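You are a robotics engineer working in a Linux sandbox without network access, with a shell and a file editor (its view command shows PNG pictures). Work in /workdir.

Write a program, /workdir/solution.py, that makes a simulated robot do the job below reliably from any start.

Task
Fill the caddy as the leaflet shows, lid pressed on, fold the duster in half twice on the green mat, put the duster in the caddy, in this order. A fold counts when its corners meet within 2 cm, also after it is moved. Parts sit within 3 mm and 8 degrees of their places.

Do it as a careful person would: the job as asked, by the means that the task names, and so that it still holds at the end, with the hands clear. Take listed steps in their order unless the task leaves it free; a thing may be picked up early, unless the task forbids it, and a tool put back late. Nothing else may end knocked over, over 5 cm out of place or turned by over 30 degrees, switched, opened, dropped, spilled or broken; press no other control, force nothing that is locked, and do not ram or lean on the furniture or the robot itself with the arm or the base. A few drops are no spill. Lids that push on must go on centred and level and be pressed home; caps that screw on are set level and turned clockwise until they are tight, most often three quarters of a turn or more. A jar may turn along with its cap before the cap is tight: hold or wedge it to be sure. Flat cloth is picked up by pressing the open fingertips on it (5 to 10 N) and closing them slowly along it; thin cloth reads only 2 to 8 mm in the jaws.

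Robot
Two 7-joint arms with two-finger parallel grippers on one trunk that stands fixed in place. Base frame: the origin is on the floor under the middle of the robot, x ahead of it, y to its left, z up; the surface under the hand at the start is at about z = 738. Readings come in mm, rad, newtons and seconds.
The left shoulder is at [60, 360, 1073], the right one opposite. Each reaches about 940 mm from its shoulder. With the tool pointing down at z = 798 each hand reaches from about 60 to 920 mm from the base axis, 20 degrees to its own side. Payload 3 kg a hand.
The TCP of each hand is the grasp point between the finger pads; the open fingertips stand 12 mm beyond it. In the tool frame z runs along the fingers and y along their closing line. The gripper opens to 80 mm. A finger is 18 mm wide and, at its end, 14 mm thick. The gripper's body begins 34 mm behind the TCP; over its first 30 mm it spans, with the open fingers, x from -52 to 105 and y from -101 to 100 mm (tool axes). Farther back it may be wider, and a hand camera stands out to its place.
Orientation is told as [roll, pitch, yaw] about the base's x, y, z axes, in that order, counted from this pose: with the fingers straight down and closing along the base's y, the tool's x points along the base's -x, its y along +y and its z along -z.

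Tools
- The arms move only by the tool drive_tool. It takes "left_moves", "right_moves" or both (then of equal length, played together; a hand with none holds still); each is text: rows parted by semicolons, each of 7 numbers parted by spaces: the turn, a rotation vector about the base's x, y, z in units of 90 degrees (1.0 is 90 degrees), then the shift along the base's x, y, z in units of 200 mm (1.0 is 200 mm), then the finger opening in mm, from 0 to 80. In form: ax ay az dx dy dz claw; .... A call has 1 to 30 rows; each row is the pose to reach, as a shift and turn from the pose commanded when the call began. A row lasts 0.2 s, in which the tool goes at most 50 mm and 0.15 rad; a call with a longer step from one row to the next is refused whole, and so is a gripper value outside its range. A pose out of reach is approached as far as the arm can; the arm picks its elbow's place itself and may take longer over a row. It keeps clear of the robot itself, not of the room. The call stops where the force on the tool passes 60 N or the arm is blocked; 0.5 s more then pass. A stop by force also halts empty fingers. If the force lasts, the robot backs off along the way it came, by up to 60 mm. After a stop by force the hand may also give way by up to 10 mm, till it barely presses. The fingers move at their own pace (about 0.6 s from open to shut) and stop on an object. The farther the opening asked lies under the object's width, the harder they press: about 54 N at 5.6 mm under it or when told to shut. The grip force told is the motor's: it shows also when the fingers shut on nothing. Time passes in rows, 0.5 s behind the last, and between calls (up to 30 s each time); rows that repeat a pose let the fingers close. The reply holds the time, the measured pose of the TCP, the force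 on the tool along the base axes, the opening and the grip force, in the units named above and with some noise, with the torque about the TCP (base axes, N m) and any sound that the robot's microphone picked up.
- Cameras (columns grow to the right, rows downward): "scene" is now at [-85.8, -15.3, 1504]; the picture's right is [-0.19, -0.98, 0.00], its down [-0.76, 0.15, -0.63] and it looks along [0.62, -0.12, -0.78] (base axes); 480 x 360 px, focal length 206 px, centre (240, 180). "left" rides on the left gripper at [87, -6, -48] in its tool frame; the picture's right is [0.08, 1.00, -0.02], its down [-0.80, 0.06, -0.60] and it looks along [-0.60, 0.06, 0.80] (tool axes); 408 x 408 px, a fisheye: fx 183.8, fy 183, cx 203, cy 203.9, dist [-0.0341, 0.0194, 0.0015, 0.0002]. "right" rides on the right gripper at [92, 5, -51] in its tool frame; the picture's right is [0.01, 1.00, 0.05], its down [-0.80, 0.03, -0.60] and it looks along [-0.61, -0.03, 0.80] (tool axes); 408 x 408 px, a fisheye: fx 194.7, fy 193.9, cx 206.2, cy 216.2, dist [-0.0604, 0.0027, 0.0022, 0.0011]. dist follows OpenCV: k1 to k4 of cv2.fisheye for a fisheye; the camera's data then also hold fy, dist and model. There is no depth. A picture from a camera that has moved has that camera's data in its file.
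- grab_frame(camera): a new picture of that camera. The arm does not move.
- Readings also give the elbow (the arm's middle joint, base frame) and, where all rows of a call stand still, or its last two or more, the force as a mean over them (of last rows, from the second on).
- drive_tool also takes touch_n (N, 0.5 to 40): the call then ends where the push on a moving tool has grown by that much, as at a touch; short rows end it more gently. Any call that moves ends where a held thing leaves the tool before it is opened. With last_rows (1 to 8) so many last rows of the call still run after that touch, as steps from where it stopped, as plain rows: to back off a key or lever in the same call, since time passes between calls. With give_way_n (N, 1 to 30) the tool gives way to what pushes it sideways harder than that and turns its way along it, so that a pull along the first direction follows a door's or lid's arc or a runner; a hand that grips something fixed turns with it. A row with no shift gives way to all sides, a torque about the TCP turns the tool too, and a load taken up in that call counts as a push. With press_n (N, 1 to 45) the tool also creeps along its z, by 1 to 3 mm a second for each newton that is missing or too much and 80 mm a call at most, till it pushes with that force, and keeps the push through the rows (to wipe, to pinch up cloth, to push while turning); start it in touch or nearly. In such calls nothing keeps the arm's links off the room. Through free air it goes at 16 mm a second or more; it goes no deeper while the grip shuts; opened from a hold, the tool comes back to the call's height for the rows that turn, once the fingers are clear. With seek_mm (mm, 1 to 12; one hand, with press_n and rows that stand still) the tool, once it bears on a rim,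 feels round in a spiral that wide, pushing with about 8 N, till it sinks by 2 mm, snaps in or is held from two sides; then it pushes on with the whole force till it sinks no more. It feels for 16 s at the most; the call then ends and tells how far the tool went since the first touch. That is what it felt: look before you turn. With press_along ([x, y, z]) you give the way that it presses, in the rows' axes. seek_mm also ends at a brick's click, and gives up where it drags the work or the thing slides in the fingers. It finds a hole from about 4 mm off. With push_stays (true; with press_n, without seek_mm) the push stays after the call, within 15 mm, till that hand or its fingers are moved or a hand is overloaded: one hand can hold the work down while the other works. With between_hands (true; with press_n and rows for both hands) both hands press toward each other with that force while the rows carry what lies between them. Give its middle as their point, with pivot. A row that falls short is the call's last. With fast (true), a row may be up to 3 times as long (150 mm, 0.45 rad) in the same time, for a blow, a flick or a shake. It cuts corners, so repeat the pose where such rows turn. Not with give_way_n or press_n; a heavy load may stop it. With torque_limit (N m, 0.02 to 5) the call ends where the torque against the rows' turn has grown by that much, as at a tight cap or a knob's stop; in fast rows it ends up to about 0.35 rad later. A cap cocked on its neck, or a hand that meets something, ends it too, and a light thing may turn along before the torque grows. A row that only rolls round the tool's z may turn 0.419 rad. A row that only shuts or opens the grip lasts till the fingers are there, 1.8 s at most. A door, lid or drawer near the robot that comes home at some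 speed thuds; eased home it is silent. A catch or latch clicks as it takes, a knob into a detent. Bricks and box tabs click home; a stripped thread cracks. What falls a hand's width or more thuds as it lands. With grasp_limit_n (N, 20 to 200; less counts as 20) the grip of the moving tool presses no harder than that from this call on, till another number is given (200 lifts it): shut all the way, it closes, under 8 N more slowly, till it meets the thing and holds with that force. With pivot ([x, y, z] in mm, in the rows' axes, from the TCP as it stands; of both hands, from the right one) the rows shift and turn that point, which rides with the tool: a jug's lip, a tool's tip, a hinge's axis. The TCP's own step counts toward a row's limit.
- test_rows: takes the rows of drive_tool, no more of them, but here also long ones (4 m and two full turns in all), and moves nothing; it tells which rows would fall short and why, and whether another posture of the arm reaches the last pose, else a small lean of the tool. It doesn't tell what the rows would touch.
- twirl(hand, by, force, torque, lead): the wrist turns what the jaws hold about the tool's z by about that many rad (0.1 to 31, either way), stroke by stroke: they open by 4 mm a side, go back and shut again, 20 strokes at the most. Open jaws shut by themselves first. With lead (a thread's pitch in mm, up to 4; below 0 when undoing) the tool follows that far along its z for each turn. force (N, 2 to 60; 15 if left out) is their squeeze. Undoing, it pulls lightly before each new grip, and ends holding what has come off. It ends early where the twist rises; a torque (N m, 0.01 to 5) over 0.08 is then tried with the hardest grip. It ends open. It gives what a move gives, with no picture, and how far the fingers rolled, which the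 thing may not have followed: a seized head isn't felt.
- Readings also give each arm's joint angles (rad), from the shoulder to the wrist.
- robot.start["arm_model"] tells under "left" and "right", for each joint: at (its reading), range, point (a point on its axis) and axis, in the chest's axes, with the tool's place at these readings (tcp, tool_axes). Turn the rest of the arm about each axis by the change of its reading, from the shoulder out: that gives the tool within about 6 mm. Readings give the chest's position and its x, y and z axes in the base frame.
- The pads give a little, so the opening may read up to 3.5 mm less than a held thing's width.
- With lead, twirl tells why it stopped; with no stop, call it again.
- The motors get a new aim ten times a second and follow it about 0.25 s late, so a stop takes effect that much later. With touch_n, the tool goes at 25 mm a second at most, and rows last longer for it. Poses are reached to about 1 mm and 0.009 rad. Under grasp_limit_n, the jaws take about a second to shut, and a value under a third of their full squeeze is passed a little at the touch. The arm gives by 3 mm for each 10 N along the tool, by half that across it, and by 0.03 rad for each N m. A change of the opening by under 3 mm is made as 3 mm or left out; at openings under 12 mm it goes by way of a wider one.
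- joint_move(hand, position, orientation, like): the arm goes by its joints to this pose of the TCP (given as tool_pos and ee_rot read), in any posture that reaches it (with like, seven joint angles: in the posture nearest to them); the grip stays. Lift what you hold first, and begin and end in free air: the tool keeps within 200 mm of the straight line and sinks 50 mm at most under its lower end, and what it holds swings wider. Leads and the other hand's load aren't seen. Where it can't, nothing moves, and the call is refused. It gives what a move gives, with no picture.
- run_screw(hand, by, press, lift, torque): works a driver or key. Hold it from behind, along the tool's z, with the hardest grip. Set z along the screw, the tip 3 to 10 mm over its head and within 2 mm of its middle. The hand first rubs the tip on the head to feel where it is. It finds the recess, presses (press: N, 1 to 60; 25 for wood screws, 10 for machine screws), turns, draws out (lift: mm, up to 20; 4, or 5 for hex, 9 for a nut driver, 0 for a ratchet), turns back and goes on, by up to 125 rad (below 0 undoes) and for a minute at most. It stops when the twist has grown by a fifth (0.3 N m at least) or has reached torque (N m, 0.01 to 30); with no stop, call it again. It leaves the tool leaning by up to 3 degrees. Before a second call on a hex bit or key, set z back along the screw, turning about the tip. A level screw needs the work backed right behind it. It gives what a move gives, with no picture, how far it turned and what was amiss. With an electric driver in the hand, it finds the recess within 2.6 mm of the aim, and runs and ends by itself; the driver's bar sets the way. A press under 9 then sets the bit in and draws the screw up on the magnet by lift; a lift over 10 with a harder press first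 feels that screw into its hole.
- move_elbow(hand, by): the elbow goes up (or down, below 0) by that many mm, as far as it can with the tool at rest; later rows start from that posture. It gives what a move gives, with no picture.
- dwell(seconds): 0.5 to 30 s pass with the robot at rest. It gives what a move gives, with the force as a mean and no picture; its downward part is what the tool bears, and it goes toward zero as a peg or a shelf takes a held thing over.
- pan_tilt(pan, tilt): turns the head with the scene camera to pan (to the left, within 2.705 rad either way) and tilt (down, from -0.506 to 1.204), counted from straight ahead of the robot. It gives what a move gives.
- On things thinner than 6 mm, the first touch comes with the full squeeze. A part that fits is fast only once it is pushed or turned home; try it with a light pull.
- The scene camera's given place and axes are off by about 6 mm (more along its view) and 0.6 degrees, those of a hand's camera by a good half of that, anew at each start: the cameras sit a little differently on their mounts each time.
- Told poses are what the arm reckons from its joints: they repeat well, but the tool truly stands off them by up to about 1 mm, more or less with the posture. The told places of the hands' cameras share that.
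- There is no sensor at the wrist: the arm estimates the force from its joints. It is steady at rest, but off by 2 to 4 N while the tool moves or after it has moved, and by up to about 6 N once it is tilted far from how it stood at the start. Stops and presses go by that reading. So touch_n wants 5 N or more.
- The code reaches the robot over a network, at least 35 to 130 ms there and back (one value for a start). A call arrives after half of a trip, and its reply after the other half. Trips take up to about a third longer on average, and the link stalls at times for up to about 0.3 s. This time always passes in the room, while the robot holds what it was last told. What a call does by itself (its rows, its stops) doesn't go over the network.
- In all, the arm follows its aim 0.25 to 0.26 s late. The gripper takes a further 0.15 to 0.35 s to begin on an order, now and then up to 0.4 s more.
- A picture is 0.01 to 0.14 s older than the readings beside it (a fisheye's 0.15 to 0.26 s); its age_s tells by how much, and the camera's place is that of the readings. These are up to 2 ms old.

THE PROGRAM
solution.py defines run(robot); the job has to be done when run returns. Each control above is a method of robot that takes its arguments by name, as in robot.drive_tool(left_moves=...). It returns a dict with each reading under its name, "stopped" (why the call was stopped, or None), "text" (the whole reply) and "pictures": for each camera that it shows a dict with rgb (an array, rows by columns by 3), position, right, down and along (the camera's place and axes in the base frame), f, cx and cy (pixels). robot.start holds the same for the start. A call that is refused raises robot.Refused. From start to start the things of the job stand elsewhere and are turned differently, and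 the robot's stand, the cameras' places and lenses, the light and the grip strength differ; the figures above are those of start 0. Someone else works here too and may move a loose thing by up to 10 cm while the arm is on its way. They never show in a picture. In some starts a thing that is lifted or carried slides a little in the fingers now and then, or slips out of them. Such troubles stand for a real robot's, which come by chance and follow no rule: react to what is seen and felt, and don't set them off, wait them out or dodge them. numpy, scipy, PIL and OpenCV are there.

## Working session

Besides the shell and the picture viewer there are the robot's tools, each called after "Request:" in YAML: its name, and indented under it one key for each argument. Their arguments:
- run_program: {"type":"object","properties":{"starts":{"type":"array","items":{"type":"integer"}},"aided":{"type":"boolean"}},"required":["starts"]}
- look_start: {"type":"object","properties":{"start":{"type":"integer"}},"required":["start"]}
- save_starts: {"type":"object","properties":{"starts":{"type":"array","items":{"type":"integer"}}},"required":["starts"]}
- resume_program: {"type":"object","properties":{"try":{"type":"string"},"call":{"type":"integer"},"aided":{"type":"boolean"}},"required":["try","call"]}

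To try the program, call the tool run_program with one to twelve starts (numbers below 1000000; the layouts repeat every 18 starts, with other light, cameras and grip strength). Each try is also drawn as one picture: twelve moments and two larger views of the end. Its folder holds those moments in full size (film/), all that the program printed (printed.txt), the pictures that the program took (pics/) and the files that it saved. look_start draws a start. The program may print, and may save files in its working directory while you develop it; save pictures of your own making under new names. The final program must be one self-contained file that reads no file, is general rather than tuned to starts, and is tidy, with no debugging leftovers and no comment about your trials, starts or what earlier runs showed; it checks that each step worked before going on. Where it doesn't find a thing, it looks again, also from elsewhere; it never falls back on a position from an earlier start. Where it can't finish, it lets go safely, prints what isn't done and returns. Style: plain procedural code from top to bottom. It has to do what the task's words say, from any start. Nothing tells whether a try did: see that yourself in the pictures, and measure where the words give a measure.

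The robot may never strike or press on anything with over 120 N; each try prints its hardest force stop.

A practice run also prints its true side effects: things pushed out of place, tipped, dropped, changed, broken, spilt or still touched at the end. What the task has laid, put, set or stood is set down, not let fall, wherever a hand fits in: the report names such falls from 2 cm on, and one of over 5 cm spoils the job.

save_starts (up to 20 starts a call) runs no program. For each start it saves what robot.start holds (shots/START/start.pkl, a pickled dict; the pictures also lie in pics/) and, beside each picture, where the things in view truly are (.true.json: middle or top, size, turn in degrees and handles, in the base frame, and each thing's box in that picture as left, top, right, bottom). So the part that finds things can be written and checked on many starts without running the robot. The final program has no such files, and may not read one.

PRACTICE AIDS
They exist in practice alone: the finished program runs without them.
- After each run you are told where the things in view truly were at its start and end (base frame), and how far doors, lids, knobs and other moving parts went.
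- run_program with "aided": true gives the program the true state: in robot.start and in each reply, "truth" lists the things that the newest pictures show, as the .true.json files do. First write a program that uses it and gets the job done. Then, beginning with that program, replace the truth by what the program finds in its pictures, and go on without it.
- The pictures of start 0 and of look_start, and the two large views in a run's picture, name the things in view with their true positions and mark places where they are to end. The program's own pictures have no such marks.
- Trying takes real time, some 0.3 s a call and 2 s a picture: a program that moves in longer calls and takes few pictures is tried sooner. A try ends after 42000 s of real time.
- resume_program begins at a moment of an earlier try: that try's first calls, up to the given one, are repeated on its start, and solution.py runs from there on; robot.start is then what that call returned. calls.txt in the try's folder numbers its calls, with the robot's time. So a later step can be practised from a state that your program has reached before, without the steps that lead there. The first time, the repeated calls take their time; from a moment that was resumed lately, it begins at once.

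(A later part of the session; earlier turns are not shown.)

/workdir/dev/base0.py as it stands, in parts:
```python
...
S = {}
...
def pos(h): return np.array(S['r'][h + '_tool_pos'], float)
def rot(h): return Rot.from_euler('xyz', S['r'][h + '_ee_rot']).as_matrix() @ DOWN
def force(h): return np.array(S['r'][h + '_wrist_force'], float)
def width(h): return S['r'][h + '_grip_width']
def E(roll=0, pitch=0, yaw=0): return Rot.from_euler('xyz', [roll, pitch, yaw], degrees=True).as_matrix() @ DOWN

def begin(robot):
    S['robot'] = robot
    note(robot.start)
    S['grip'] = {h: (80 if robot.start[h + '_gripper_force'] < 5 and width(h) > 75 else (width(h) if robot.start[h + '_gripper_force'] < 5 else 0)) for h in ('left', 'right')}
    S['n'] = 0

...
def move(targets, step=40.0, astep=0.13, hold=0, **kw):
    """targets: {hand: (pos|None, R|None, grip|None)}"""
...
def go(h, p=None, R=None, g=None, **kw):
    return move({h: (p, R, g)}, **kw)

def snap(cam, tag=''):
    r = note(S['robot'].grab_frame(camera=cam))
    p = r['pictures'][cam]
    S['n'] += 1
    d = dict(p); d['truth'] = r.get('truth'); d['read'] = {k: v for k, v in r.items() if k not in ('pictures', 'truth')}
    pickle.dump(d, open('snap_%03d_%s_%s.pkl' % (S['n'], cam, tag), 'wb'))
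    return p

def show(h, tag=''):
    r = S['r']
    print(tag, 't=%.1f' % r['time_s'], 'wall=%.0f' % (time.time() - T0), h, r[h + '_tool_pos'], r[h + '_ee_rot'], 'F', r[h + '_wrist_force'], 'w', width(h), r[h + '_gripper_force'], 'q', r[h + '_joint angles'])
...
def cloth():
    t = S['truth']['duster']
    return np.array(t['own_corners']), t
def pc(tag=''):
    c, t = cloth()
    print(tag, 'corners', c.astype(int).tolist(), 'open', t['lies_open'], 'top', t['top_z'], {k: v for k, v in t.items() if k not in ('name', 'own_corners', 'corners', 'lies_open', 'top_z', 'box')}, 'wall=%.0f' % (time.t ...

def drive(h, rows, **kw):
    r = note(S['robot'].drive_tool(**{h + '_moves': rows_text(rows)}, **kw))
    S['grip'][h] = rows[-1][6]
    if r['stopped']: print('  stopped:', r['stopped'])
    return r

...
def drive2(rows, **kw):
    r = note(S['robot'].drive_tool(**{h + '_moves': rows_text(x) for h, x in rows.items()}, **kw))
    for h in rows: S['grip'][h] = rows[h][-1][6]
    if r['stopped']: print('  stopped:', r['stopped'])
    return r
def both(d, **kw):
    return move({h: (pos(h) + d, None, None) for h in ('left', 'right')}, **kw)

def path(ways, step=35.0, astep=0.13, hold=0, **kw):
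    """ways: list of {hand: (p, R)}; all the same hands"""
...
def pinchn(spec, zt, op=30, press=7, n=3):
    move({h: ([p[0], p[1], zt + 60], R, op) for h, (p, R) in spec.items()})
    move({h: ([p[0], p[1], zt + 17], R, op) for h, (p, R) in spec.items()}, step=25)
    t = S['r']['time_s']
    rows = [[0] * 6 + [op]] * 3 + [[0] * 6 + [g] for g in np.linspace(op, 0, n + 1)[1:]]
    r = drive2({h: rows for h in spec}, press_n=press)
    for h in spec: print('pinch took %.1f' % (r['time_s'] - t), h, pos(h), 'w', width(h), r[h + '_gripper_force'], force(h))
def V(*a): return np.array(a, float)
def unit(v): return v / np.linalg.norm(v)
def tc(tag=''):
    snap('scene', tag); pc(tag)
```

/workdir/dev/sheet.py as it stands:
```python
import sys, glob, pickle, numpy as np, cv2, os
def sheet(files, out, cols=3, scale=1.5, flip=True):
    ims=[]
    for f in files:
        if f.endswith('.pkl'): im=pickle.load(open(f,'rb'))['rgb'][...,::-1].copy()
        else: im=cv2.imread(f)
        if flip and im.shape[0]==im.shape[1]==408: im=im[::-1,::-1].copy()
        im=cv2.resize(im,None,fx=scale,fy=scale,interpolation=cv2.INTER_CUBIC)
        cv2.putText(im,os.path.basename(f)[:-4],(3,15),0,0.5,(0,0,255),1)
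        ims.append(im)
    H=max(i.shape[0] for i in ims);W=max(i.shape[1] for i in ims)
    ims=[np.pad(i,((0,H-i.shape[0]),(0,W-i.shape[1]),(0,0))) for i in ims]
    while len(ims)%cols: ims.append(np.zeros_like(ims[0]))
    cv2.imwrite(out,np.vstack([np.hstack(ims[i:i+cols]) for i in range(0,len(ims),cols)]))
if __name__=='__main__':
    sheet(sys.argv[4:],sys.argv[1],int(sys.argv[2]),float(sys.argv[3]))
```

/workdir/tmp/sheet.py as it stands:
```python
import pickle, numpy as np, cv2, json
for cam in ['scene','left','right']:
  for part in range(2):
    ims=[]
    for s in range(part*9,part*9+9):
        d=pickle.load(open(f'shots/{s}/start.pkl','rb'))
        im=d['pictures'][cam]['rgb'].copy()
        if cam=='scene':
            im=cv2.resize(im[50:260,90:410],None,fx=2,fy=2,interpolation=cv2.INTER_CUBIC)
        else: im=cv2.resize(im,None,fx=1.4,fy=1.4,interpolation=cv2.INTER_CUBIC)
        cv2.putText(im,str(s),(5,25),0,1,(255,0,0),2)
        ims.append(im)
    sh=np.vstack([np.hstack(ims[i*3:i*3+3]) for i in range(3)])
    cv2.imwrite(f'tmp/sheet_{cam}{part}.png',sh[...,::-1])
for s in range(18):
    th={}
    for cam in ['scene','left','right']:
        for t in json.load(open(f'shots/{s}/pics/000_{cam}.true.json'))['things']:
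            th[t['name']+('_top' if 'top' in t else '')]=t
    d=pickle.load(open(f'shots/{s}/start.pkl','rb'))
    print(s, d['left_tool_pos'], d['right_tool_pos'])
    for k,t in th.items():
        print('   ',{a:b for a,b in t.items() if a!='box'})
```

Request:
resume_program:
  try: "012_start0"
  call: 87
  aided: true

```text
start 0: the program ran to its end; ended at 249 s after 98 calls; force stops 0; side effects: none; picture: runs/015_start0/film.png
truly, at the start (base frame, mm): wax tin middle [774.0, 75.0, 757.0], turned 113.0 degrees; wax brush middle [653.0, 185.0, 747.0], turned 169.0 degrees; tin lid middle [744.0, 258.0, 743.0], turned 63.0 degrees; duster middle [500.0, 203.0, 754.0], its own corners [[593.0, 241.0, 739.0], [589.0, 159.0, 752.0], [394.0, 193.0, 738.0], [473.0, 301.0, 738.0]], 27% lying open; green mat top [699.0, -129.0, 738.0], turned -92.0 degrees; caddy top [583.0, -429.0, 743.0], turned -85.0 degrees; caddy middle [548.0, -432.0, 752.0], turned -85.0 degrees; waxing caddy leaflet middle [848.0, -241.0, 865.0], turned -85.0 degrees
truly, at the end (base frame, mm): wax tin middle [774.0, 75.0, 757.0], turned 113.0 degrees; wax brush middle [653.0, 185.0, 747.0], turned 169.0 degrees; tin lid middle [744.0, 258.0, 743.0], turned 63.0 degrees; duster middle [565.0, -52.0, 742.0], its own corners [[493.0, -182.0, 742.0], [683.0, -177.0, 750.0], [701.0, 68.0, 738.0], [475.0, 51.0, 757.0]], 74% lying open; green mat top [699.0, -129.0, 738.0], turned -92.0 degrees; caddy top [583.0, -429.0, 743.0], turned -85.0 degrees; caddy middle [548.0, -432.0, 752.0], turned -85.0 degrees; waxing caddy leaflet middle [848.0, -241.0, 865.0], turned -85.0 degrees; ladder rung middle [466.0, -655.0, 848.0], turned -92.0 degrees; ladder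 rung middle [529.0, -657.0, 848.0], turned -92.0 degrees; ladder rung middle [591.0, -660.0, 848.0], turned -92.0 degrees; rung stand middle [529.0, -657.0, 753.0], turned -2.0 degrees
(30, 'fast', 6) took 6.6 z 751.4 w 2.3 gf 9.1 fz 6.1 -> w 2.3 9.6
(30, 'fast', 10) took 6.6 z 751.3 w 2.5 gf 5.7 fz 10.0 -> w 2.3 5.6
  stopped: stopped in row 1 (left hand): the held thing left the tool; the commanded pose is now the measured one
(30, 'limit', 6) took 2.7 z 751.4 w 0.0 gf 41.7 fz 6.0 -> w 0.0 41.4
(30, 'limit', 10) took 3.0 z 751.4 w 1.2 gf 53.7 fz 8.7 -> w 1.2 54.1
(30, 'move', 6) took 9.5 z 751.5 w 2.3 gf 17.0 fz 6.2 -> w 2.1 16.3
  stopped: stopped in row 9 (left hand): the held thing left the tool; the commanded pose is now the measured one
(30, 'move', 10) took 8.2 z 751.4 w 5.7 gf 0.0 fz -0.5 -> w 0.0 34.2
(45, 'fast', 6) took 6.6 z 751.4 w 2.3 gf 9.0 fz 4.8 -> w 2.3 9.1
(45, 'fast', 10) took 3.1 z 751.4 w 2.1 gf 54.8 fz 10.2 -> w 2.1 54.3
(45, 'limit', 6) took 3.1 z 751.4 w 2.1 gf 53.9 fz 6.3 -> w 2.1 53.7
(45, 'limit', 10) took 3.1 z 751.4 w 2.2 gf 54.0 fz 9.0 -> w 2.2 53.7
(45, 'move', 6) took 5.0 z 751.5 w 2.2 gf 53.9 fz 5.9 -> w 2.2 54.1
(45, 'move', 10) took 4.6 z 751.3 w 2.3 gf 53.6 fz 9.0 -> w 2.3 53.9
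 corners [[493, -182, 742], [683, -177, 750], [701, 68, 738], [475, 51, 757]] open 0.74 top 757.0 {'centre': [565.0, -52.0, 742.0]} wall=436 t 248.5
```

```bash
cd /workdir && cat > dev/crop.py <<'E'
import sys, pickle, numpy as np, cv2, os
out, cols, sc = sys.argv[1], int(sys.argv[2]), float(sys.argv[3])
x0,y0,x1,y1=map(int,sys.argv[4].split(','))
ims=[]
for f in sys.argv[5:]:
    im=pickle.load(open(f,'rb'))['rgb'][...,::-1] if f.endswith('pkl') else cv2.imread(f)
    if im.shape[0]==408: im=im[::-1,::-1]
    im=cv2.resize(im[y0:y1,x0:x1].copy(),None,fx=sc,fy=sc,interpolation=cv2.INTER_CUBIC)
    cv2.putText(im,os.path.basename(f)[:-4],(3,15),0,0.5,(0,0,255),1); ims.append(im)
while len(ims)%cols: ims.append(np.zeros_like(ims[0]))
cv2.imwrite(out,np.vstack([np.hstack(ims[i:i+cols]) for i in range(0,len(ims),cols)]))
E
python3 dev/crop.py tmp/a.png 5 1.8 110,90,310,290 runs/015_start0/snap*.pkl
```

```text
(no output)
```

View /workdir/tmp/a.png

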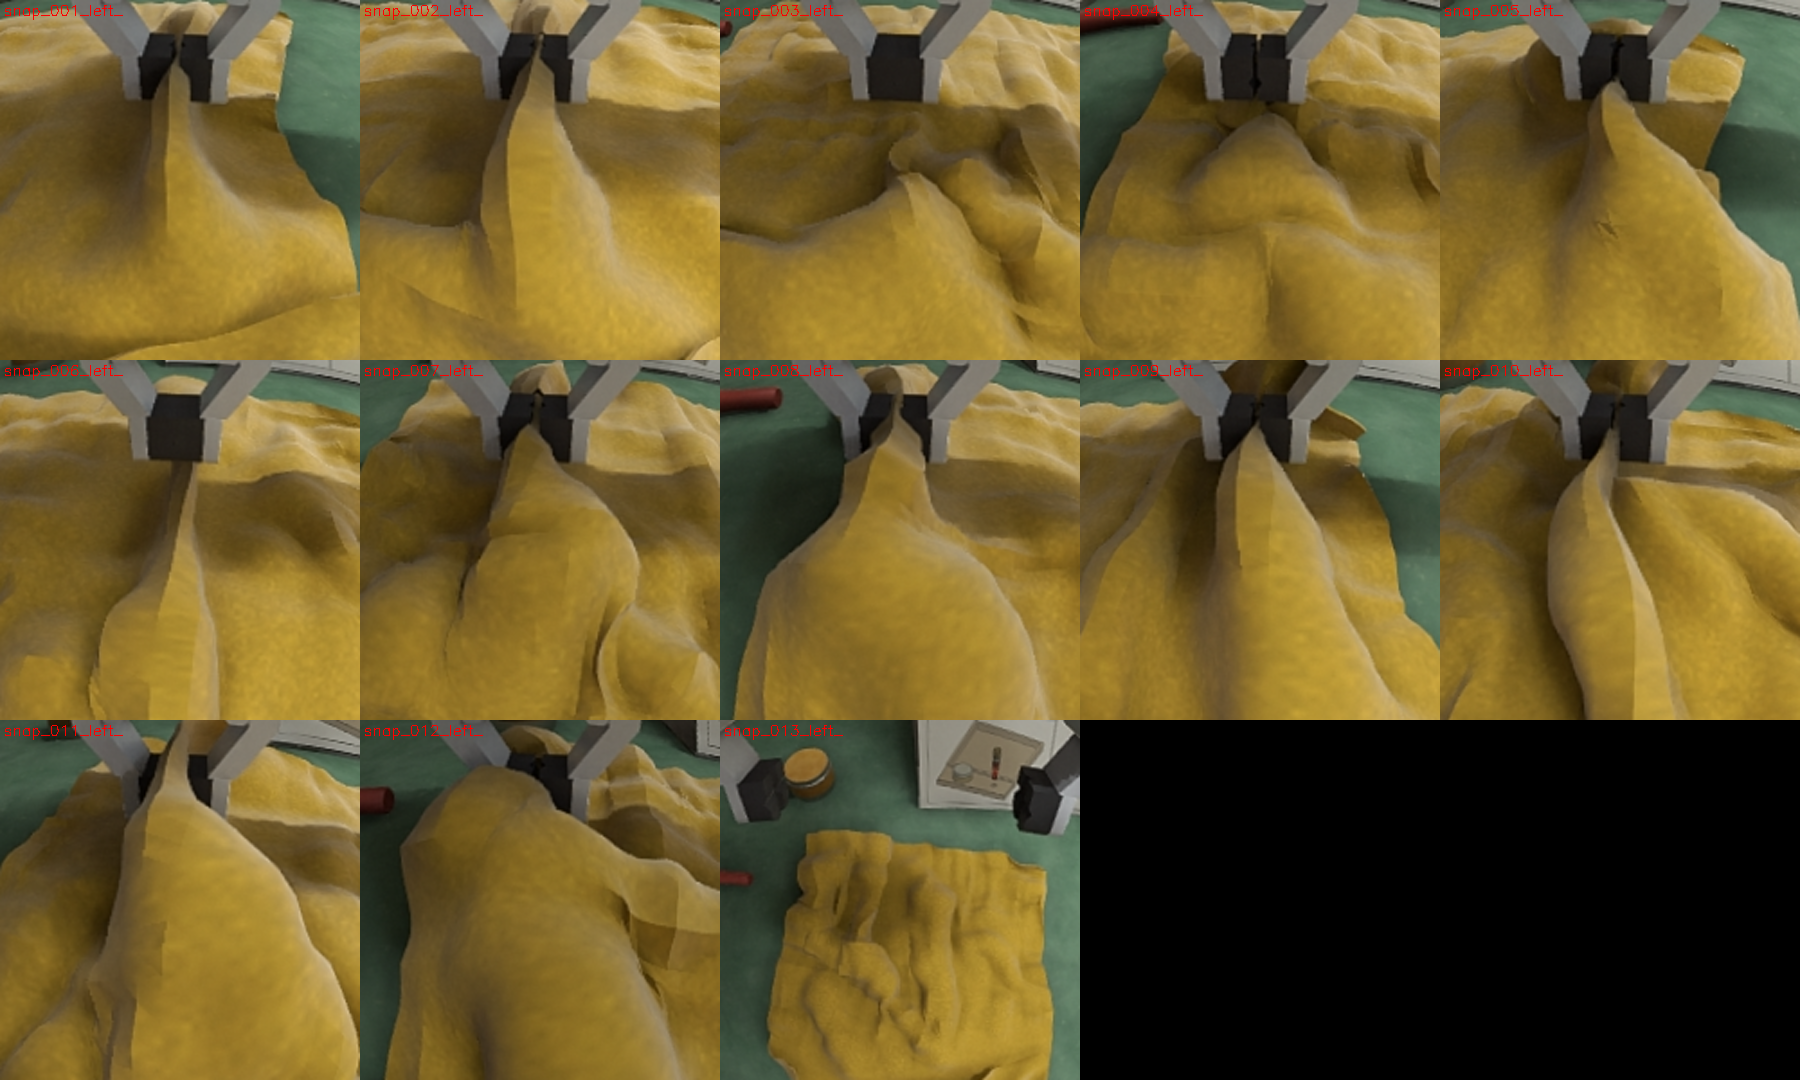

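```bash
cd /workdir && python3 - <<'E'
s=open('dev/base0.py').read()
s=s.replace("rows = [[0] * 6 + [op]] * 3 + [[0] * 6 + [g] for g in np.linspace(op, 0, n + 1)[1:]]\n    r = drive2({h: rows for h in spec}, press_n=press)","rows = [[0] * 6 + [op]] * 4 + [[0] * 7] * 2\n    r = drive2({h: rows for h in spec}, press_n=press, grasp_limit_n=45)")
open('dev/base0.py','w').write(s)
E
cat dev/base0.py > solution.py; cat >> solution.py <<'E'

def run(robot):
    begin(robot)
    snap('left'); c, _ = cloth()
    pl = c[2] + 26 * unit(V(-1, -1, 0)); pr = c[1] + 24 * unit(V(-1, 1, 0))
    go('left', pl + [0, 0, 100], E(0, 0, 45))
    go('right', pr + [-30, 0, 150], E(0, 0, -30))
    pinchn({'left': (pl, E(0, 0, 45)), 'right': (pr, E(0, 0, -45))}, 738, op=42)
    snap('left'); snap('right'); pc()
    def W(x, z, yaw, dy=0): return {'left': ([x, pl[1] + dy, z], E(0, 0, yaw)), 'right': ([x, pr[1] - dy, z], E(0, 0, -yaw))}
    path([W(640, 800, 45), W(500, 1000, 45), W(500, 1080, 45)], hold=5); tc('hang'); show('left'); show('right'); snap('left'); snap('right')
    path([W(690, 1040, 45)], step=20, hold=8); tc('far')
    path([W(670, 1000, 45), W(450, 770, 20), W(415, 755, 0)], step=25); tc('down'); snap('left'); snap('right')
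    move({'left': (None, None, 44), 'right': (None, None, 44)}, hold=1)
    both([0, 0, 80])
    go('right', [450, -350, 1000], E(), 80)
    go('left', [610, -40, 960], E(0, 25, 0), 80); snap('left'); pc(); snap('scene')
E
```

```text
(no output)
```

Request:
resume_program:
  try: "012_start0"
  call: 87
  aided: true

```text
start 0: the program ran to its end; ended at 133 s after 24 calls; force stops 0; side effects: none; picture: runs/016_start0/film.png
truly, at the start (base frame, mm): wax tin middle [774.0, 75.0, 757.0], turned 113.0 degrees; wax brush middle [653.0, 185.0, 747.0], turned 169.0 degrees; tin lid middle [744.0, 258.0, 743.0], turned 63.0 degrees; duster middle [500.0, 203.0, 754.0], its own corners [[593.0, 241.0, 739.0], [589.0, 159.0, 752.0], [394.0, 193.0, 738.0], [473.0, 301.0, 738.0]], 27% lying open; green mat top [699.0, -129.0, 738.0], turned -92.0 degrees; caddy top [583.0, -429.0, 743.0], turned -85.0 degrees; caddy middle [548.0, -432.0, 752.0], turned -85.0 degrees; waxing caddy leaflet middle [848.0, -241.0, 865.0], turned -85.0 degrees
truly, at the end (base frame, mm): wax tin middle [774.0, 75.0, 757.0], turned 113.0 degrees; wax brush middle [653.0, 185.0, 747.0], turned 169.0 degrees; tin lid middle [744.0, 258.0, 743.0], turned 63.0 degrees; duster middle [534.0, 62.0, 749.0], its own corners [[571.0, 7.0, 738.0], [604.0, 114.0, 763.0], [426.0, 99.0, 745.0], [534.0, 116.0, 739.0]], 27% lying open; green mat top [699.0, -129.0, 738.0], turned -92.0 degrees; caddy top [583.0, -429.0, 743.0], turned -85.0 degrees; caddy middle [548.0, -432.0, 752.0], turned -85.0 degrees; waxing caddy leaflet middle [848.0, -241.0, 865.0], turned -85.0 degrees; ladder rung middle [466.0, -655.0, 848.0], turned -92.0 degrees; ladder rung middle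 [529.0, -657.0, 848.0], turned -92.0 degrees; ladder rung middle [591.0, -660.0, 848.0], turned -92.0 degrees; rung stand middle [529.0, -657.0, 753.0], turned -2.0 degrees
pinch took 3.2 left [653.6  90.4 751.5] w 2.3 50.2 [ 1.1 -1.4  6.4]
pinch took 3.2 right [ 651.8 -159.5  751.7] w 0.0 34.0 [-1.4  1.2  7.6]
 corners [[475, -172, 748], [678, -177, 742], [671, 108, 741], [443, 67, 755]] open 0.77 top 758.0 {'centre': [541.0, -38.0, 741.0]} wall=20 t 112.2
  short left 5
  short right 6
hang corners [[531, 10, 738], [498, 90, 813], [517, 111, 1065], [484, 129, 834]] open 0.13 top 1074.0 {'centre': [478.0, 71.0, 889.0]} wall=36 t 116.2
 t=116.2 wall=36 left [498.6, 93.1, 1075.2] [0.005, -0.002, 0.78] F [-0.4, -1.0, -0.7] w 2.3 49.2 q [0.449, -0.101, 0.096, 2.175, 0.007, 1.072, 1.321]
 t=116.2 wall=36 right [498.7, -162.6, 1074.8] [-0.005, -0.001, -0.78] F [0.9, -0.1, -2.0] w 0.0 33.8 q [0.204, -0.202, 0.209, 2.281, 0.044, 1.063, 1.169]
far corners [[611, 12, 738], [681, 79, 777], [708, 109, 1029], [678, 123, 799]] open 0.11 top 1038.0 {'centre': [657.0, 65.0, 857.0]} wall=50 t 120.5
down corners [[571, 7, 738], [604, 113, 764], [439, 91, 744], [534, 117, 739]] open 0.26 top 790.0 {'centre': [532.0, 65.0, 750.0]} wall=68 t 125.0
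 corners [[571, 7, 738], [604, 114, 763], [426, 99, 745], [534, 116, 739]] open 0.27 top 786.0 {'centre': [534.0, 62.0, 749.0]} wall=83 t 132.6
```

```bash
cd /workdir && python3 dev/sheet.py tmp/a.png 4 1.0 $(ls runs/016_start0/snap_00[2-69]*.pkl runs/016_start0/snap_01[01]*.pkl); tail -1 runs/016_start0/calls.txt
```

```text
111 132.7 s grab_frame
```

View /workdir/tmp/a.png

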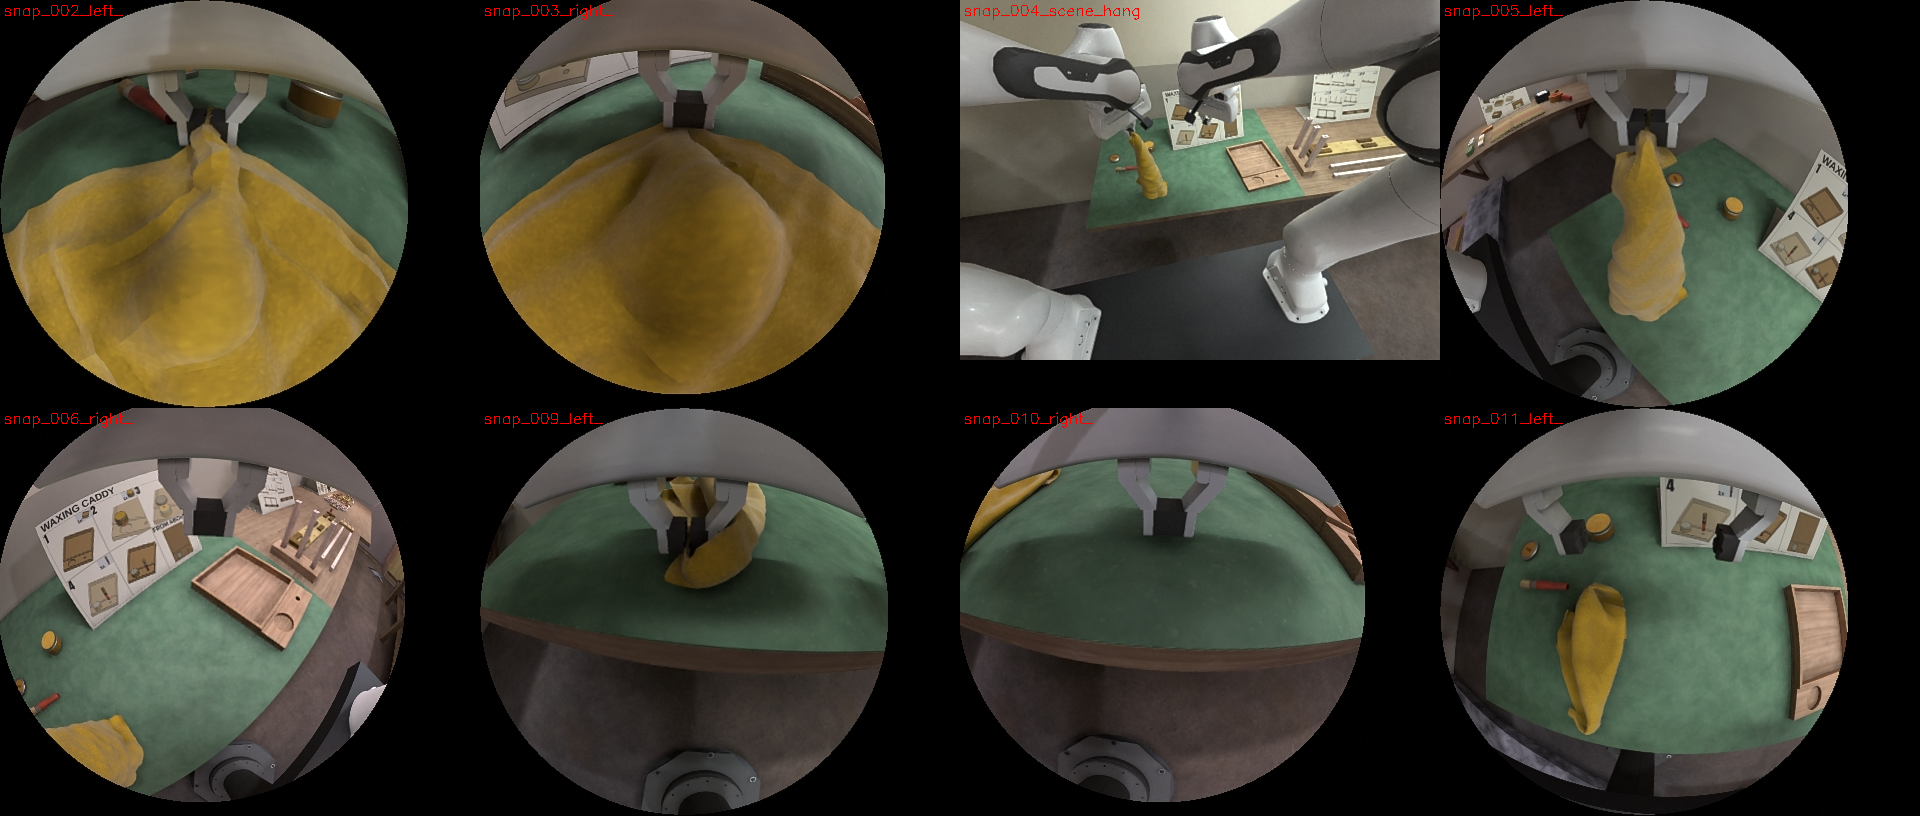

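```bash
cd /workdir && cat dev/base0.py > solution.py; cat >> solution.py <<'E'

def run(robot):
    begin(robot)
    h = 'right'
    go('left', [500, 200, 950], E())
    go('right', [620, -150, 850], E(0, 0, -30))
    Z = [0] * 6
    for inset, op, pr in [(24, 42, 14), (24, 42, 7), (32, 42, 7), (32, 42, 14), (20, 36, 14), (16, 30, 14), (16, 50, 10)]:
        snap('right'); c, _ = cloth()
        p = c[1] + inset * unit(V(-1, 1, 0))
        go(h, [p[0], p[1], 780], E(0, 0, -45), op)
        go(h, [p[0], p[1], 755], E(0, 0, -45), step=25, hold=2)
        t0 = np.array(S['r'][h + '_ft_torque']); y0 = rot(h)[2, 1]
        r = drive(h, [Z + [op]] * 5, press_n=pr)
        tq = (np.array(r[h + '_ft_torque']) - t0) @ rot(h)[:, 0]; y1 = rot(h)[2, 1]; z1 = pos(h)[2]; f1 = force(h)[2]
        snap(h)
        r = drive(h, [Z + [op]] * 1 + [Z + [0]] * 2, press_n=pr, grasp_limit_n=45)
        s = '%s tilt %.3f %.3f tq %.2f z %.1f f %.1f | z %.1f w %.1f gf %.1f fz %.1f' % ((inset, op, pr), y0, y1, tq, z1, f1, pos(h)[2], width(h), r[h + '_gripper_force'], force(h)[2])
        r = go(h, [p[0], p[1], 775]); snap(h); print(s, '-> w', width(h), r[h + '_gripper_force'], c[1], cloth()[0][1] - pos(h))
        go(h, [p[0], p[1], 753])
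        drive(h, [Z + [0]] * 2 + [Z + [op + 5]], press_n=4, grasp_limit_n=200)
        go(h, [p[0], p[1], 790])
E
```

```text
(no output)
```

Request:
resume_program:
  try: "012_start0"
  call: 87
  aided: true

```text
start 0: the program ran to its end; ended at 191 s after 79 calls; force stops 0; side effects: none; picture: runs/017_start0/film.png
truly, at the start (base frame, mm): wax tin middle [774.0, 75.0, 757.0], turned 113.0 degrees; wax brush middle [653.0, 185.0, 747.0], turned 169.0 degrees; tin lid middle [744.0, 258.0, 743.0], turned 63.0 degrees; duster middle [500.0, 203.0, 754.0], its own corners [[593.0, 241.0, 739.0], [589.0, 159.0, 752.0], [394.0, 193.0, 738.0], [473.0, 301.0, 738.0]], 27% lying open; green mat top [699.0, -129.0, 738.0], turned -92.0 degrees; caddy top [583.0, -429.0, 743.0], turned -85.0 degrees; caddy middle [548.0, -432.0, 752.0], turned -85.0 degrees; waxing caddy leaflet middle [848.0, -241.0, 865.0], turned -85.0 degrees
truly, at the end (base frame, mm): wax tin middle [774.0, 75.0, 757.0], turned 113.0 degrees; wax brush middle [653.0, 185.0, 747.0], turned 169.0 degrees; tin lid middle [744.0, 258.0, 743.0], turned 63.0 degrees; duster middle [558.0, -59.0, 740.0], its own corners [[487.0, -184.0, 742.0], [687.0, -198.0, 747.0], [707.0, 75.0, 740.0], [451.0, 53.0, 756.0]], 86% lying open; green mat top [699.0, -129.0, 738.0], turned -92.0 degrees; caddy top [583.0, -429.0, 743.0], turned -85.0 degrees; waxing caddy leaflet middle [848.0, -241.0, 865.0], turned -85.0 degrees; caddy middle [548.0, -432.0, 752.0], turned -85.0 degrees
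(24, 42, 14) tilt -0.003 0.002 tq -0.01 z 751.6 f 12.0 | z 751.4 w 2.2 gf 42.4 fz 15.4 -> w 2.2 41.6 [ 668. -178.  749.] [ 20.5 -12.8   4.5]
(24, 42, 7) tilt 0.005 0.003 tq 0.16 z 751.6 f 7.7 | z 751.6 w 2.3 gf 50.2 fz 4.9 -> w 2.3 49.9 [ 672. -180.  742.] [ 8.1 -8.8 10.8]
(32, 42, 7) tilt -0.002 0.002 tq 0.06 z 751.5 f 7.6 | z 751.5 w 2.2 gf 48.5 fz 6.7 -> w 2.1 47.6 [ 672. -185.  744.] [ 15.8 -14.9   8.7]
(32, 42, 14) tilt -0.002 0.002 tq 0.08 z 751.6 f 14.2 | z 751.5 w 2.0 gf 54.0 fz 13.9 -> w 2.0 54.0 [ 675. -185.  748.] [ 10.1 -22.2   4.2]
(20, 36, 14) tilt -0.002 0.002 tq 0.15 z 751.6 f 12.7 | z 751.6 w 0.0 gf 7.5 fz 14.0 -> w 0.0 7.1 [ 680. -187.  744.] [ 22.5 -17.4 -21.3]
  stopped: stopped in row 1 (right hand): the held thing left the tool; the commanded pose is now the measured one
(16, 30, 14) tilt 0.001 0.003 tq 0.03 z 751.5 f 12.7 | z 751.6 w 0.0 gf 41.2 fz 13.7 -> w 0.0 41.8 [ 686. -185.  744.] [ 20.9 -15.6 -24.1]
(16, 50, 10) tilt -0.000 0.002 tq -0.05 z 751.2 f 8.9 | z 751.2 w 2.2 gf 45.7 fz 10.7 -> w 2.2 44.9 [ 687. -193.  741.] [ 0.9 -0.1  9.9]
```

```bash
cd /workdir && python3 dev/crop.py tmp/a.png 6 1.5 110,70,310,230 runs/017_start0/snap*.pkl
```

```text
(no output)
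```

View /workdir/tmp/a.png

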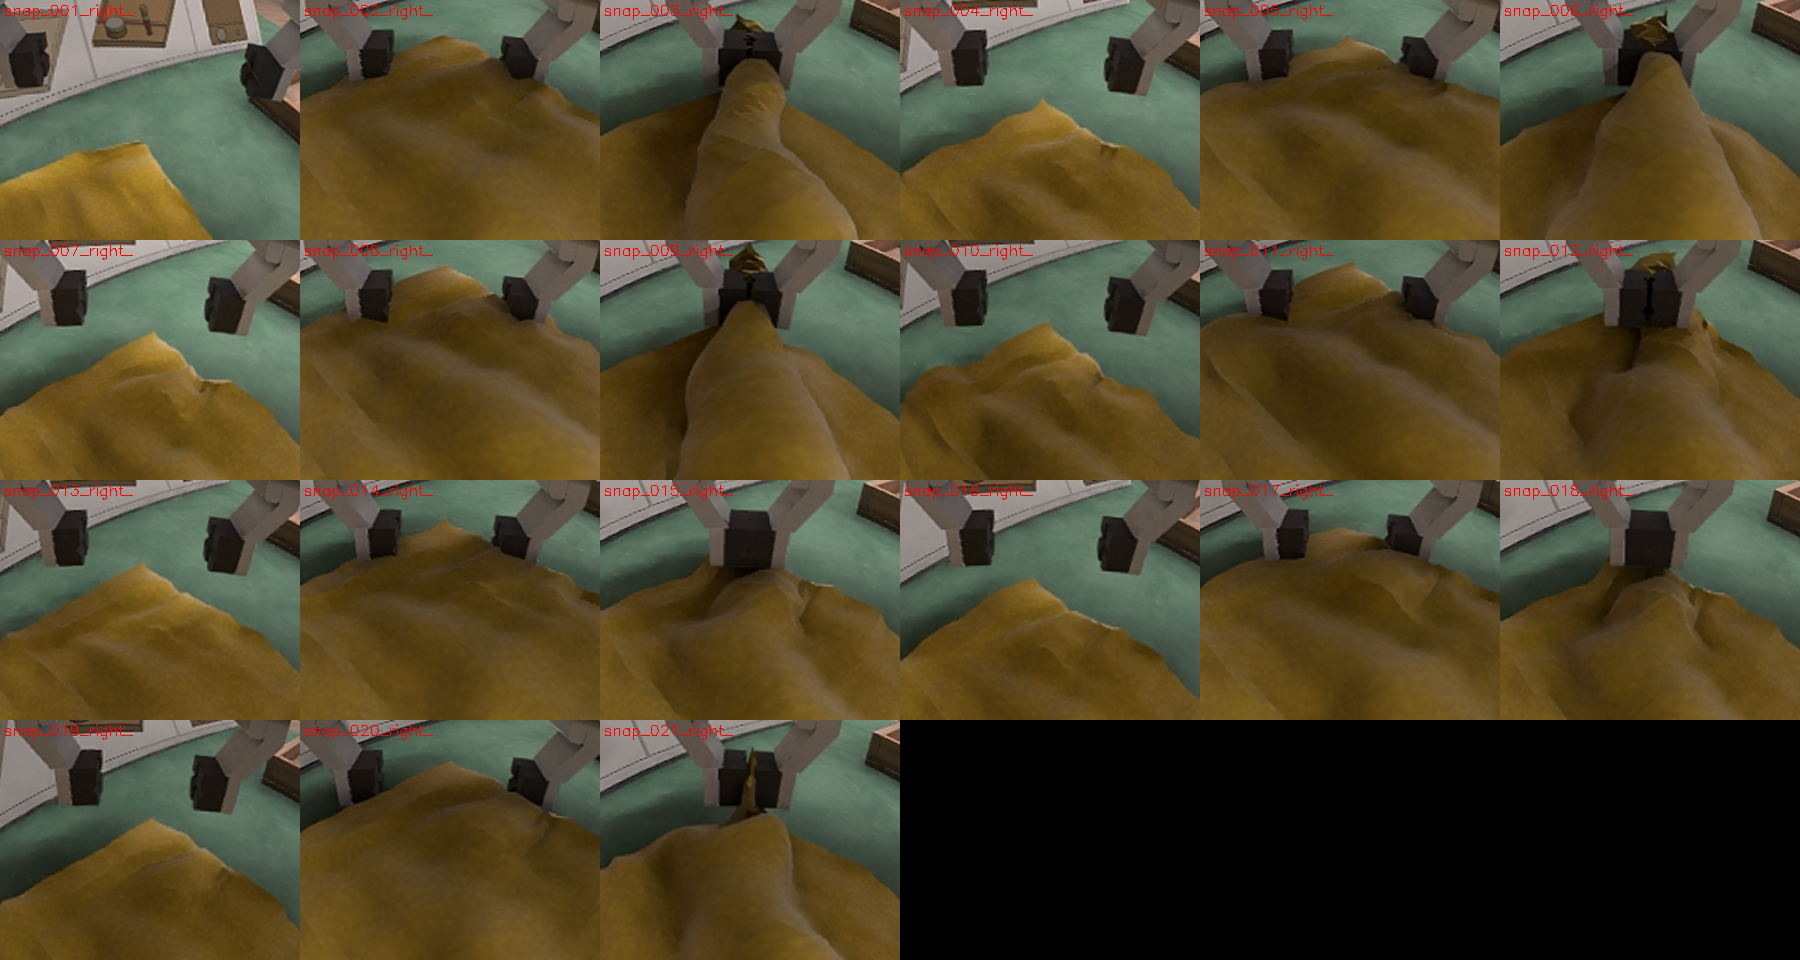

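```bash
cd /workdir && cat >> dev/base0.py <<'E'
def pinchr(spec, zt, op=48, press=10):
    for i in range(3):
        pinchn(spec, zt, op, press)
        spec = {h: v for h, v in spec.items() if width(h) < 0.8 or width(h) > 12}
        if not spec: return
        move({h: (pos(h) + [0, 0, 15], None, None) for h in spec})
        op += 6
    raise SystemExit('pinch failed')
E
cat dev/base0.py > solution.py; cat >> solution.py <<'E'

def run(robot):
    begin(robot)
    snap('left'); c, _ = cloth()
    pl = c[2] + 24 * unit(V(-1, -1, 0)); pr = c[1] + 22 * unit(V(-1, 1, 0))
    go('left', pl + [0, 0, 100], E(0, 0, 45))
    go('right', pr + [-30, 0, 150], E(0, 0, -30))
    pinchr({'left': (pl, E(0, 0, 45)), 'right': (pr, E(0, 0, -45))}, 738)
    snap('left'); snap('right'); pc()
    def W(x, z, yaw, dy=0): return {'left': ([x, pl[1] + dy, z], E(0, 0, yaw)), 'right': ([x, pr[1] - dy, z], E(0, 0, -yaw))}
    path([W(640, 800, 45), W(500, 1000, 45), W(500, 1080, 45)], hold=5); tc('hang'); show('left'); show('right'); snap('left'); snap('right')
    path([W(400, 1040, 45)], step=20, hold=8); tc('far')
    path([W(420, 1000, 45), W(630, 780, 45), W(665, 755, 45)], step=25); tc('down'); snap('left'); snap('right')
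    move({'left': (None, None, 50), 'right': (None, None, 50)}, hold=1)
    both([0, 0, 80])
    go('right', [450, -350, 1000], E(), 80)
    go('left', [610, -40, 960], E(0, 25, 0), 80); snap('left'); pc(); snap('scene')
E
```

```text
(no output)
```

Request:
resume_program:
  try: "012_start0"
  call: 87
  aided: true

```text
start 0: the program ran to its end; ended at 135 s after 24 calls; force stops 0; side effects: none; picture: runs/018_start0/film.png
truly, at the start (base frame, mm): wax tin middle [774.0, 75.0, 757.0], turned 113.0 degrees; wax brush middle [653.0, 185.0, 747.0], turned 169.0 degrees; tin lid middle [744.0, 258.0, 743.0], turned 63.0 degrees; duster middle [500.0, 203.0, 754.0], its own corners [[593.0, 241.0, 739.0], [589.0, 159.0, 752.0], [394.0, 193.0, 738.0], [473.0, 301.0, 738.0]], 27% lying open; green mat top [699.0, -129.0, 738.0], turned -92.0 degrees; caddy top [583.0, -429.0, 743.0], turned -85.0 degrees; caddy middle [548.0, -432.0, 752.0], turned -85.0 degrees; waxing caddy leaflet middle [848.0, -241.0, 865.0], turned -85.0 degrees
truly, at the end (base frame, mm): wax tin middle [774.0, 75.0, 757.0], turned 113.0 degrees; wax brush middle [653.0, 185.0, 747.0], turned 169.0 degrees; tin lid middle [744.0, 258.0, 743.0], turned 63.0 degrees; duster middle [546.0, -44.0, 740.0], its own corners [[417.0, -194.0, 738.0], [687.0, -177.0, 754.0], [681.0, 99.0, 750.0], [417.0, 79.0, 766.0]], 90% lying open; green mat top [699.0, -129.0, 738.0], turned -92.0 degrees; caddy top [583.0, -429.0, 743.0], turned -85.0 degrees; caddy middle [548.0, -432.0, 752.0], turned -85.0 degrees; waxing caddy leaflet middle [848.0, -241.0, 865.0], turned -85.0 degrees; ladder rung middle [466.0, -655.0, 848.0], turned -92.0 degrees; ladder rung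 middle [529.0, -657.0, 848.0], turned -92.0 degrees; ladder rung middle [591.0, -660.0, 848.0], turned -92.0 degrees; rung stand middle [529.0, -657.0, 753.0], turned -2.0 degrees
pinch took 3.3 left [656.   91.4 751.4] w 2.2 54.9 [-0.3 -4.4 10.9]
pinch took 3.3 right [ 654.3 -159.3  751.5] w 2.3 49.6 [-1.2  4.3 10.2]
 corners [[476, -172, 748], [675, -165, 751], [667, 103, 751], [443, 67, 755]] open 0.76 top 762.0 {'centre': [541.0, -38.0, 742.0]} wall=17 t 113.1
  short left 7
  short right 7
hang corners [[470, -191, 823], [518, -168, 1072], [509, 103, 1074], [449, 75, 817]] open 0.14 top 1075.0 {'centre': [477.0, -44.0, 953.0]} wall=29 t 117.2
 t=117.2 wall=29 left [497.1, 92.0, 1073.8] [0.002, 0.007, 0.78] F [-0.9, -11.6, -2.2] w 2.2 54.0 q [0.445, -0.103, 0.099, 2.182, 0.019, 1.065, 1.316]
 t=117.2 wall=29 right [497.2, -162.1, 1073.2] [0.0, 0.006, -0.784] F [-0.1, 10.4, -3.1] w 2.3 49.7 q [0.197, -0.206, 0.216, 2.29, 0.058, 1.054, 1.164]
far corners [[380, -191, 790], [421, -169, 1039], [412, 105, 1040], [364, 75, 782]] open 0.12 top 1041.0 {'centre': [384.0, -45.0, 919.0]} wall=39 t 120.7
down corners [[417, -194, 738], [685, -167, 754], [675, 103, 755], [416, 79, 766]] open 0.86 top 766.0 {'centre': [545.0, -43.0, 740.0]} wall=51 t 124.6
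 corners [[417, -194, 738], [687, -177, 754], [681, 99, 750], [417, 79, 766]] open 0.9 top 766.0 {'centre': [546.0, -44.0, 740.0]} wall=66 t 134.8
```

```bash
cd /workdir && python3 dev/sheet.py tmp/a.png 4 1.0 $(ls runs/018_start0/snap_00[456]*.pkl runs/018_start0/snap_011*.pkl); cat runs/018_start0/calls.txt | tail -25 | tr '\n' ';'
```

```text
87 101.5 s grab_frame;88 101.5 s grab_frame;89 103.5 s drive_tool;90 106.2 s drive_tool;91 108.1 s drive_tool;92 109.8 s drive_tool;93 113.1 s drive_tool;94 113.2 s grab_frame;95 113.2 s grab_frame;96 117.2 s drive_tool;97 117.2 s grab_frame;98 117.2 s grab_frame;99 117.3 s grab_frame;100 120.7 s drive_tool;101 120.7 s grab_frame;102 124.6 s drive_tool;103 124.7 s grab_frame;104 124.7 s grab_frame;105 124.8 s grab_frame;106 128.7 s drive_tool;107 130.4 s drive_tool;108 132.9 s drive_tool;109 134.8 s drive_tool;110 134.9 s grab_frame;111 134.9 s grab_frame;
```

View /workdir/tmp/a.png

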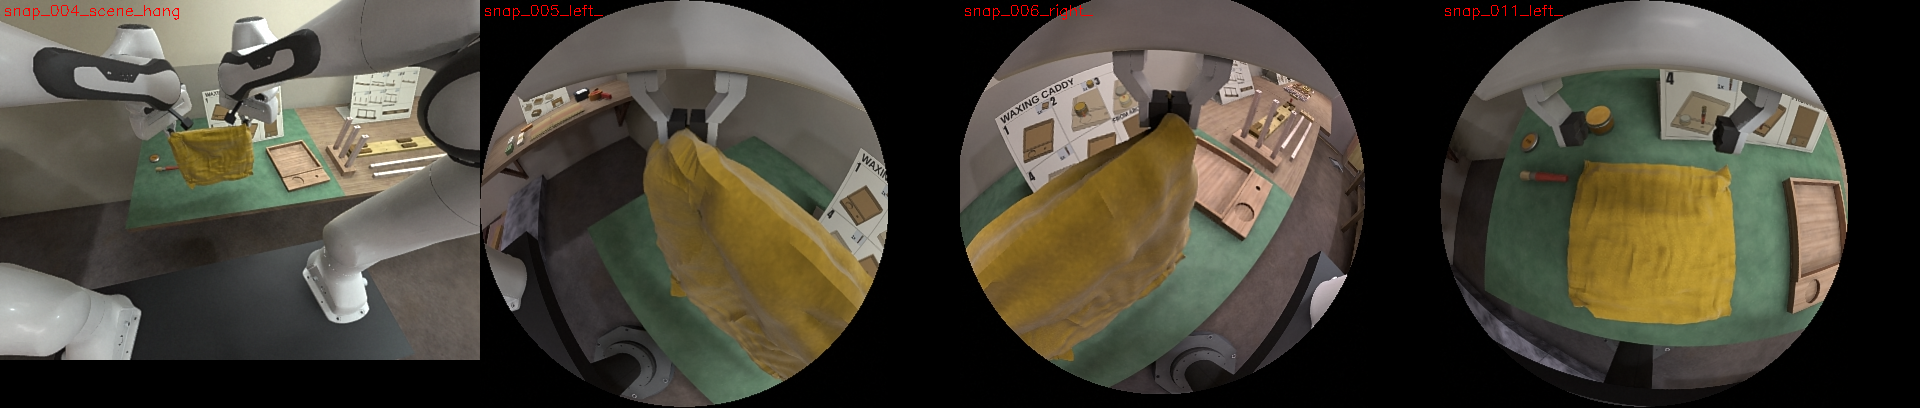

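```bash
cd /workdir && cat dev/base0.py > solution.py; cat >> solution.py <<'E'

def run(robot):
    begin(robot)
    snap('left'); c, _ = cloth()
    pl = c[3] + 8 * unit(V(1, -1, 0)); pr = c[0] + 22 * unit(V(1, 1, 0))
    go('left', pl + [0, 0, 100], E(0, 0, -45))
    go('right', pr + [0, 0, 100], E(0, 0, 45)); snap('left'); snap('right')
    pinchr({'left': (pl, E(0, 0, -45)), 'right': (pr, E(0, 0, 45))}, 738)
    snap('left'); snap('right'); pc()
    def W(x, z, yaw=45, dy=4): return {'left': ([x, pl[1] - dy, z], E(0, 0, -yaw)), 'right': ([x, pr[1] + dy, z], E(0, 0, yaw))}
    path([W(440, 800), W(540, 1000), W(540, 1070)], hold=3); tc('hang'); show('left'); show('right')
    path([W(440, 1045)], step=20, hold=8); tc('far')
    path([W(450, 1020), W(600, 890), W(640, 870)], step=25); tc('half'); snap('left'); snap('right')
    path([W(560, 870), W(500, 800)], step=25); tc('over'); snap('left'); snap('right')
    c, _ = cloth()
    tl = pos('left') + c[2] - c[3]; tr = pos('right') + c[1] - c[0]
    tl[2] = tr[2] = 758
    path([{'left': (tl + [0, 0, 15], None), 'right': (tr + [0, 0, 15], None)}, {'left': (tl, None), 'right': (tr, None)}], step=15); tc('placed'); snap('left'); snap('right')
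    move({'left': (None, None, 50), 'right': (None, None, 50)}, hold=1)
    both([0, 0, 80]); snap('left'); snap('right')
    go('right', [450, -350, 1000], E(), 80)
    go('left', [580, -40, 900], E(0, 25, 0), 80); snap('left'); pc(); snap('scene')
E
```

```text
(no output)
```

Request:
resume_program:
  try: "018_start0"
  call: 111
  aided: true

```text
start 0: the program ran to its end; ended at 170 s after 34 calls; force stops 0; side effects: none; picture: runs/019_start0/film.png
truly, at the start (base frame, mm): wax tin middle [774.0, 75.0, 757.0], turned 113.0 degrees; wax brush middle [653.0, 185.0, 747.0], turned 169.0 degrees; tin lid middle [744.0, 258.0, 743.0], turned 63.0 degrees; duster middle [500.0, 203.0, 754.0], its own corners [[593.0, 241.0, 739.0], [589.0, 159.0, 752.0], [394.0, 193.0, 738.0], [473.0, 301.0, 738.0]], 27% lying open; green mat top [699.0, -129.0, 738.0], turned -92.0 degrees; caddy top [583.0, -429.0, 743.0], turned -85.0 degrees; caddy middle [548.0, -432.0, 752.0], turned -85.0 degrees; waxing caddy leaflet middle [848.0, -241.0, 865.0], turned -85.0 degrees
truly, at the end (base frame, mm): wax tin middle [774.0, 75.0, 757.0], turned 113.0 degrees; wax brush middle [653.0, 185.0, 747.0], turned 169.0 degrees; tin lid middle [744.0, 258.0, 743.0], turned 63.0 degrees; duster middle [554.0, -42.0, 743.0], its own corners [[520.0, -188.0, 745.0], [515.0, -191.0, 738.0], [490.0, 96.0, 738.0], [470.0, 84.0, 749.0]], 40% lying open; green mat top [699.0, -129.0, 738.0], turned -92.0 degrees; caddy top [583.0, -429.0, 743.0], turned -85.0 degrees; caddy middle [548.0, -432.0, 752.0], turned -85.0 degrees; waxing caddy leaflet middle [848.0, -241.0, 865.0], turned -85.0 degrees; ladder rung middle [466.0, -655.0, 848.0], turned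 -92.0 degrees; ladder rung middle [529.0, -657.0, 848.0], turned -92.0 degrees; ladder rung middle [591.0, -660.0, 848.0], turned -92.0 degrees; rung stand middle [529.0, -657.0, 753.0], turned -2.0 degrees
pinch took 3.5 left [424.1  70.5 751.8] w 2.1 54.5 [-2.6 -4.1 12.8]
pinch took 3.5 right [ 433.4 -174.3  751.5] w 2.3 54.3 [-5.4  2.  18.7]
 corners [[416, -193, 747], [685, -183, 744], [670, 110, 741], [420, 75, 757]] open 0.81 top 759.0 {'centre': [541.0, -44.0, 741.0]} wall=93 t 147.0
  short left 6
  short right 5
hang corners [[521, -195, 1061], [579, -186, 819], [534, 97, 817], [534, 76, 1069]] open 0.16 top 1069.0 {'centre': [560.0, -46.0, 953.0]} wall=104 t 150.4
 t=150.4 wall=104 left [538.8, 71.7, 1064.5] [0.002, 0.01, -0.785] F [0.1, -1.7, -3.2] w 2.0 53.7 q [0.11, 0.049, 0.44, 2.03, -0.028, 1.077, -0.223]
 t=150.4 wall=104 right [538.3, -176.6, 1065.4] [0.005, 0.007, 0.785] F [-1.7, -0.1, -4.1] w 2.3 54.2 q [0.077, -0.096, 0.283, 2.19, 0.033, 1.052, -0.445]
far corners [[423, -194, 1040], [483, -186, 798], [426, 89, 797], [436, 74, 1050]] open 0.16 top 1050.0 {'centre': [460.0, -47.0, 932.0]} wall=113 t 153.9
half corners [[623, -193, 866], [517, -191, 738], [495, 98, 739], [636, 73, 875]] open 0.54 top 875.0 {'centre': [611.0, -46.0, 785.0]} wall=122 t 156.9
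over corners [[482, -192, 796], [517, -191, 738], [494, 98, 739], [495, 74, 806]] open 0.42 top 806.0 {'centre': [549.0, -45.0, 753.0]} wall=131 t 159.2
  short left 4
placed corners [[516, -187, 753], [516, -191, 738], [490, 97, 739], [494, 94, 764]] open 0.39 top 764.0 {'centre': [554.0, -40.0, 743.0]} wall=137 t 160.7
 corners [[520, -188, 745], [515, -191, 738], [490, 96, 738], [470, 84, 749]] open 0.4 top 762.0 {'centre': [554.0, -42.0, 743.0]} wall=154 t 169.7
```

```bash
cd /workdir && python3 dev/sheet.py tmp/a.png 4 1.0 $(ls runs/019_start0/snap_*[t]_.pkl | sed '3,4d'); cat runs/019_start0/calls.txt | tail -1
```

```text
145 169.9 s grab_frame
```

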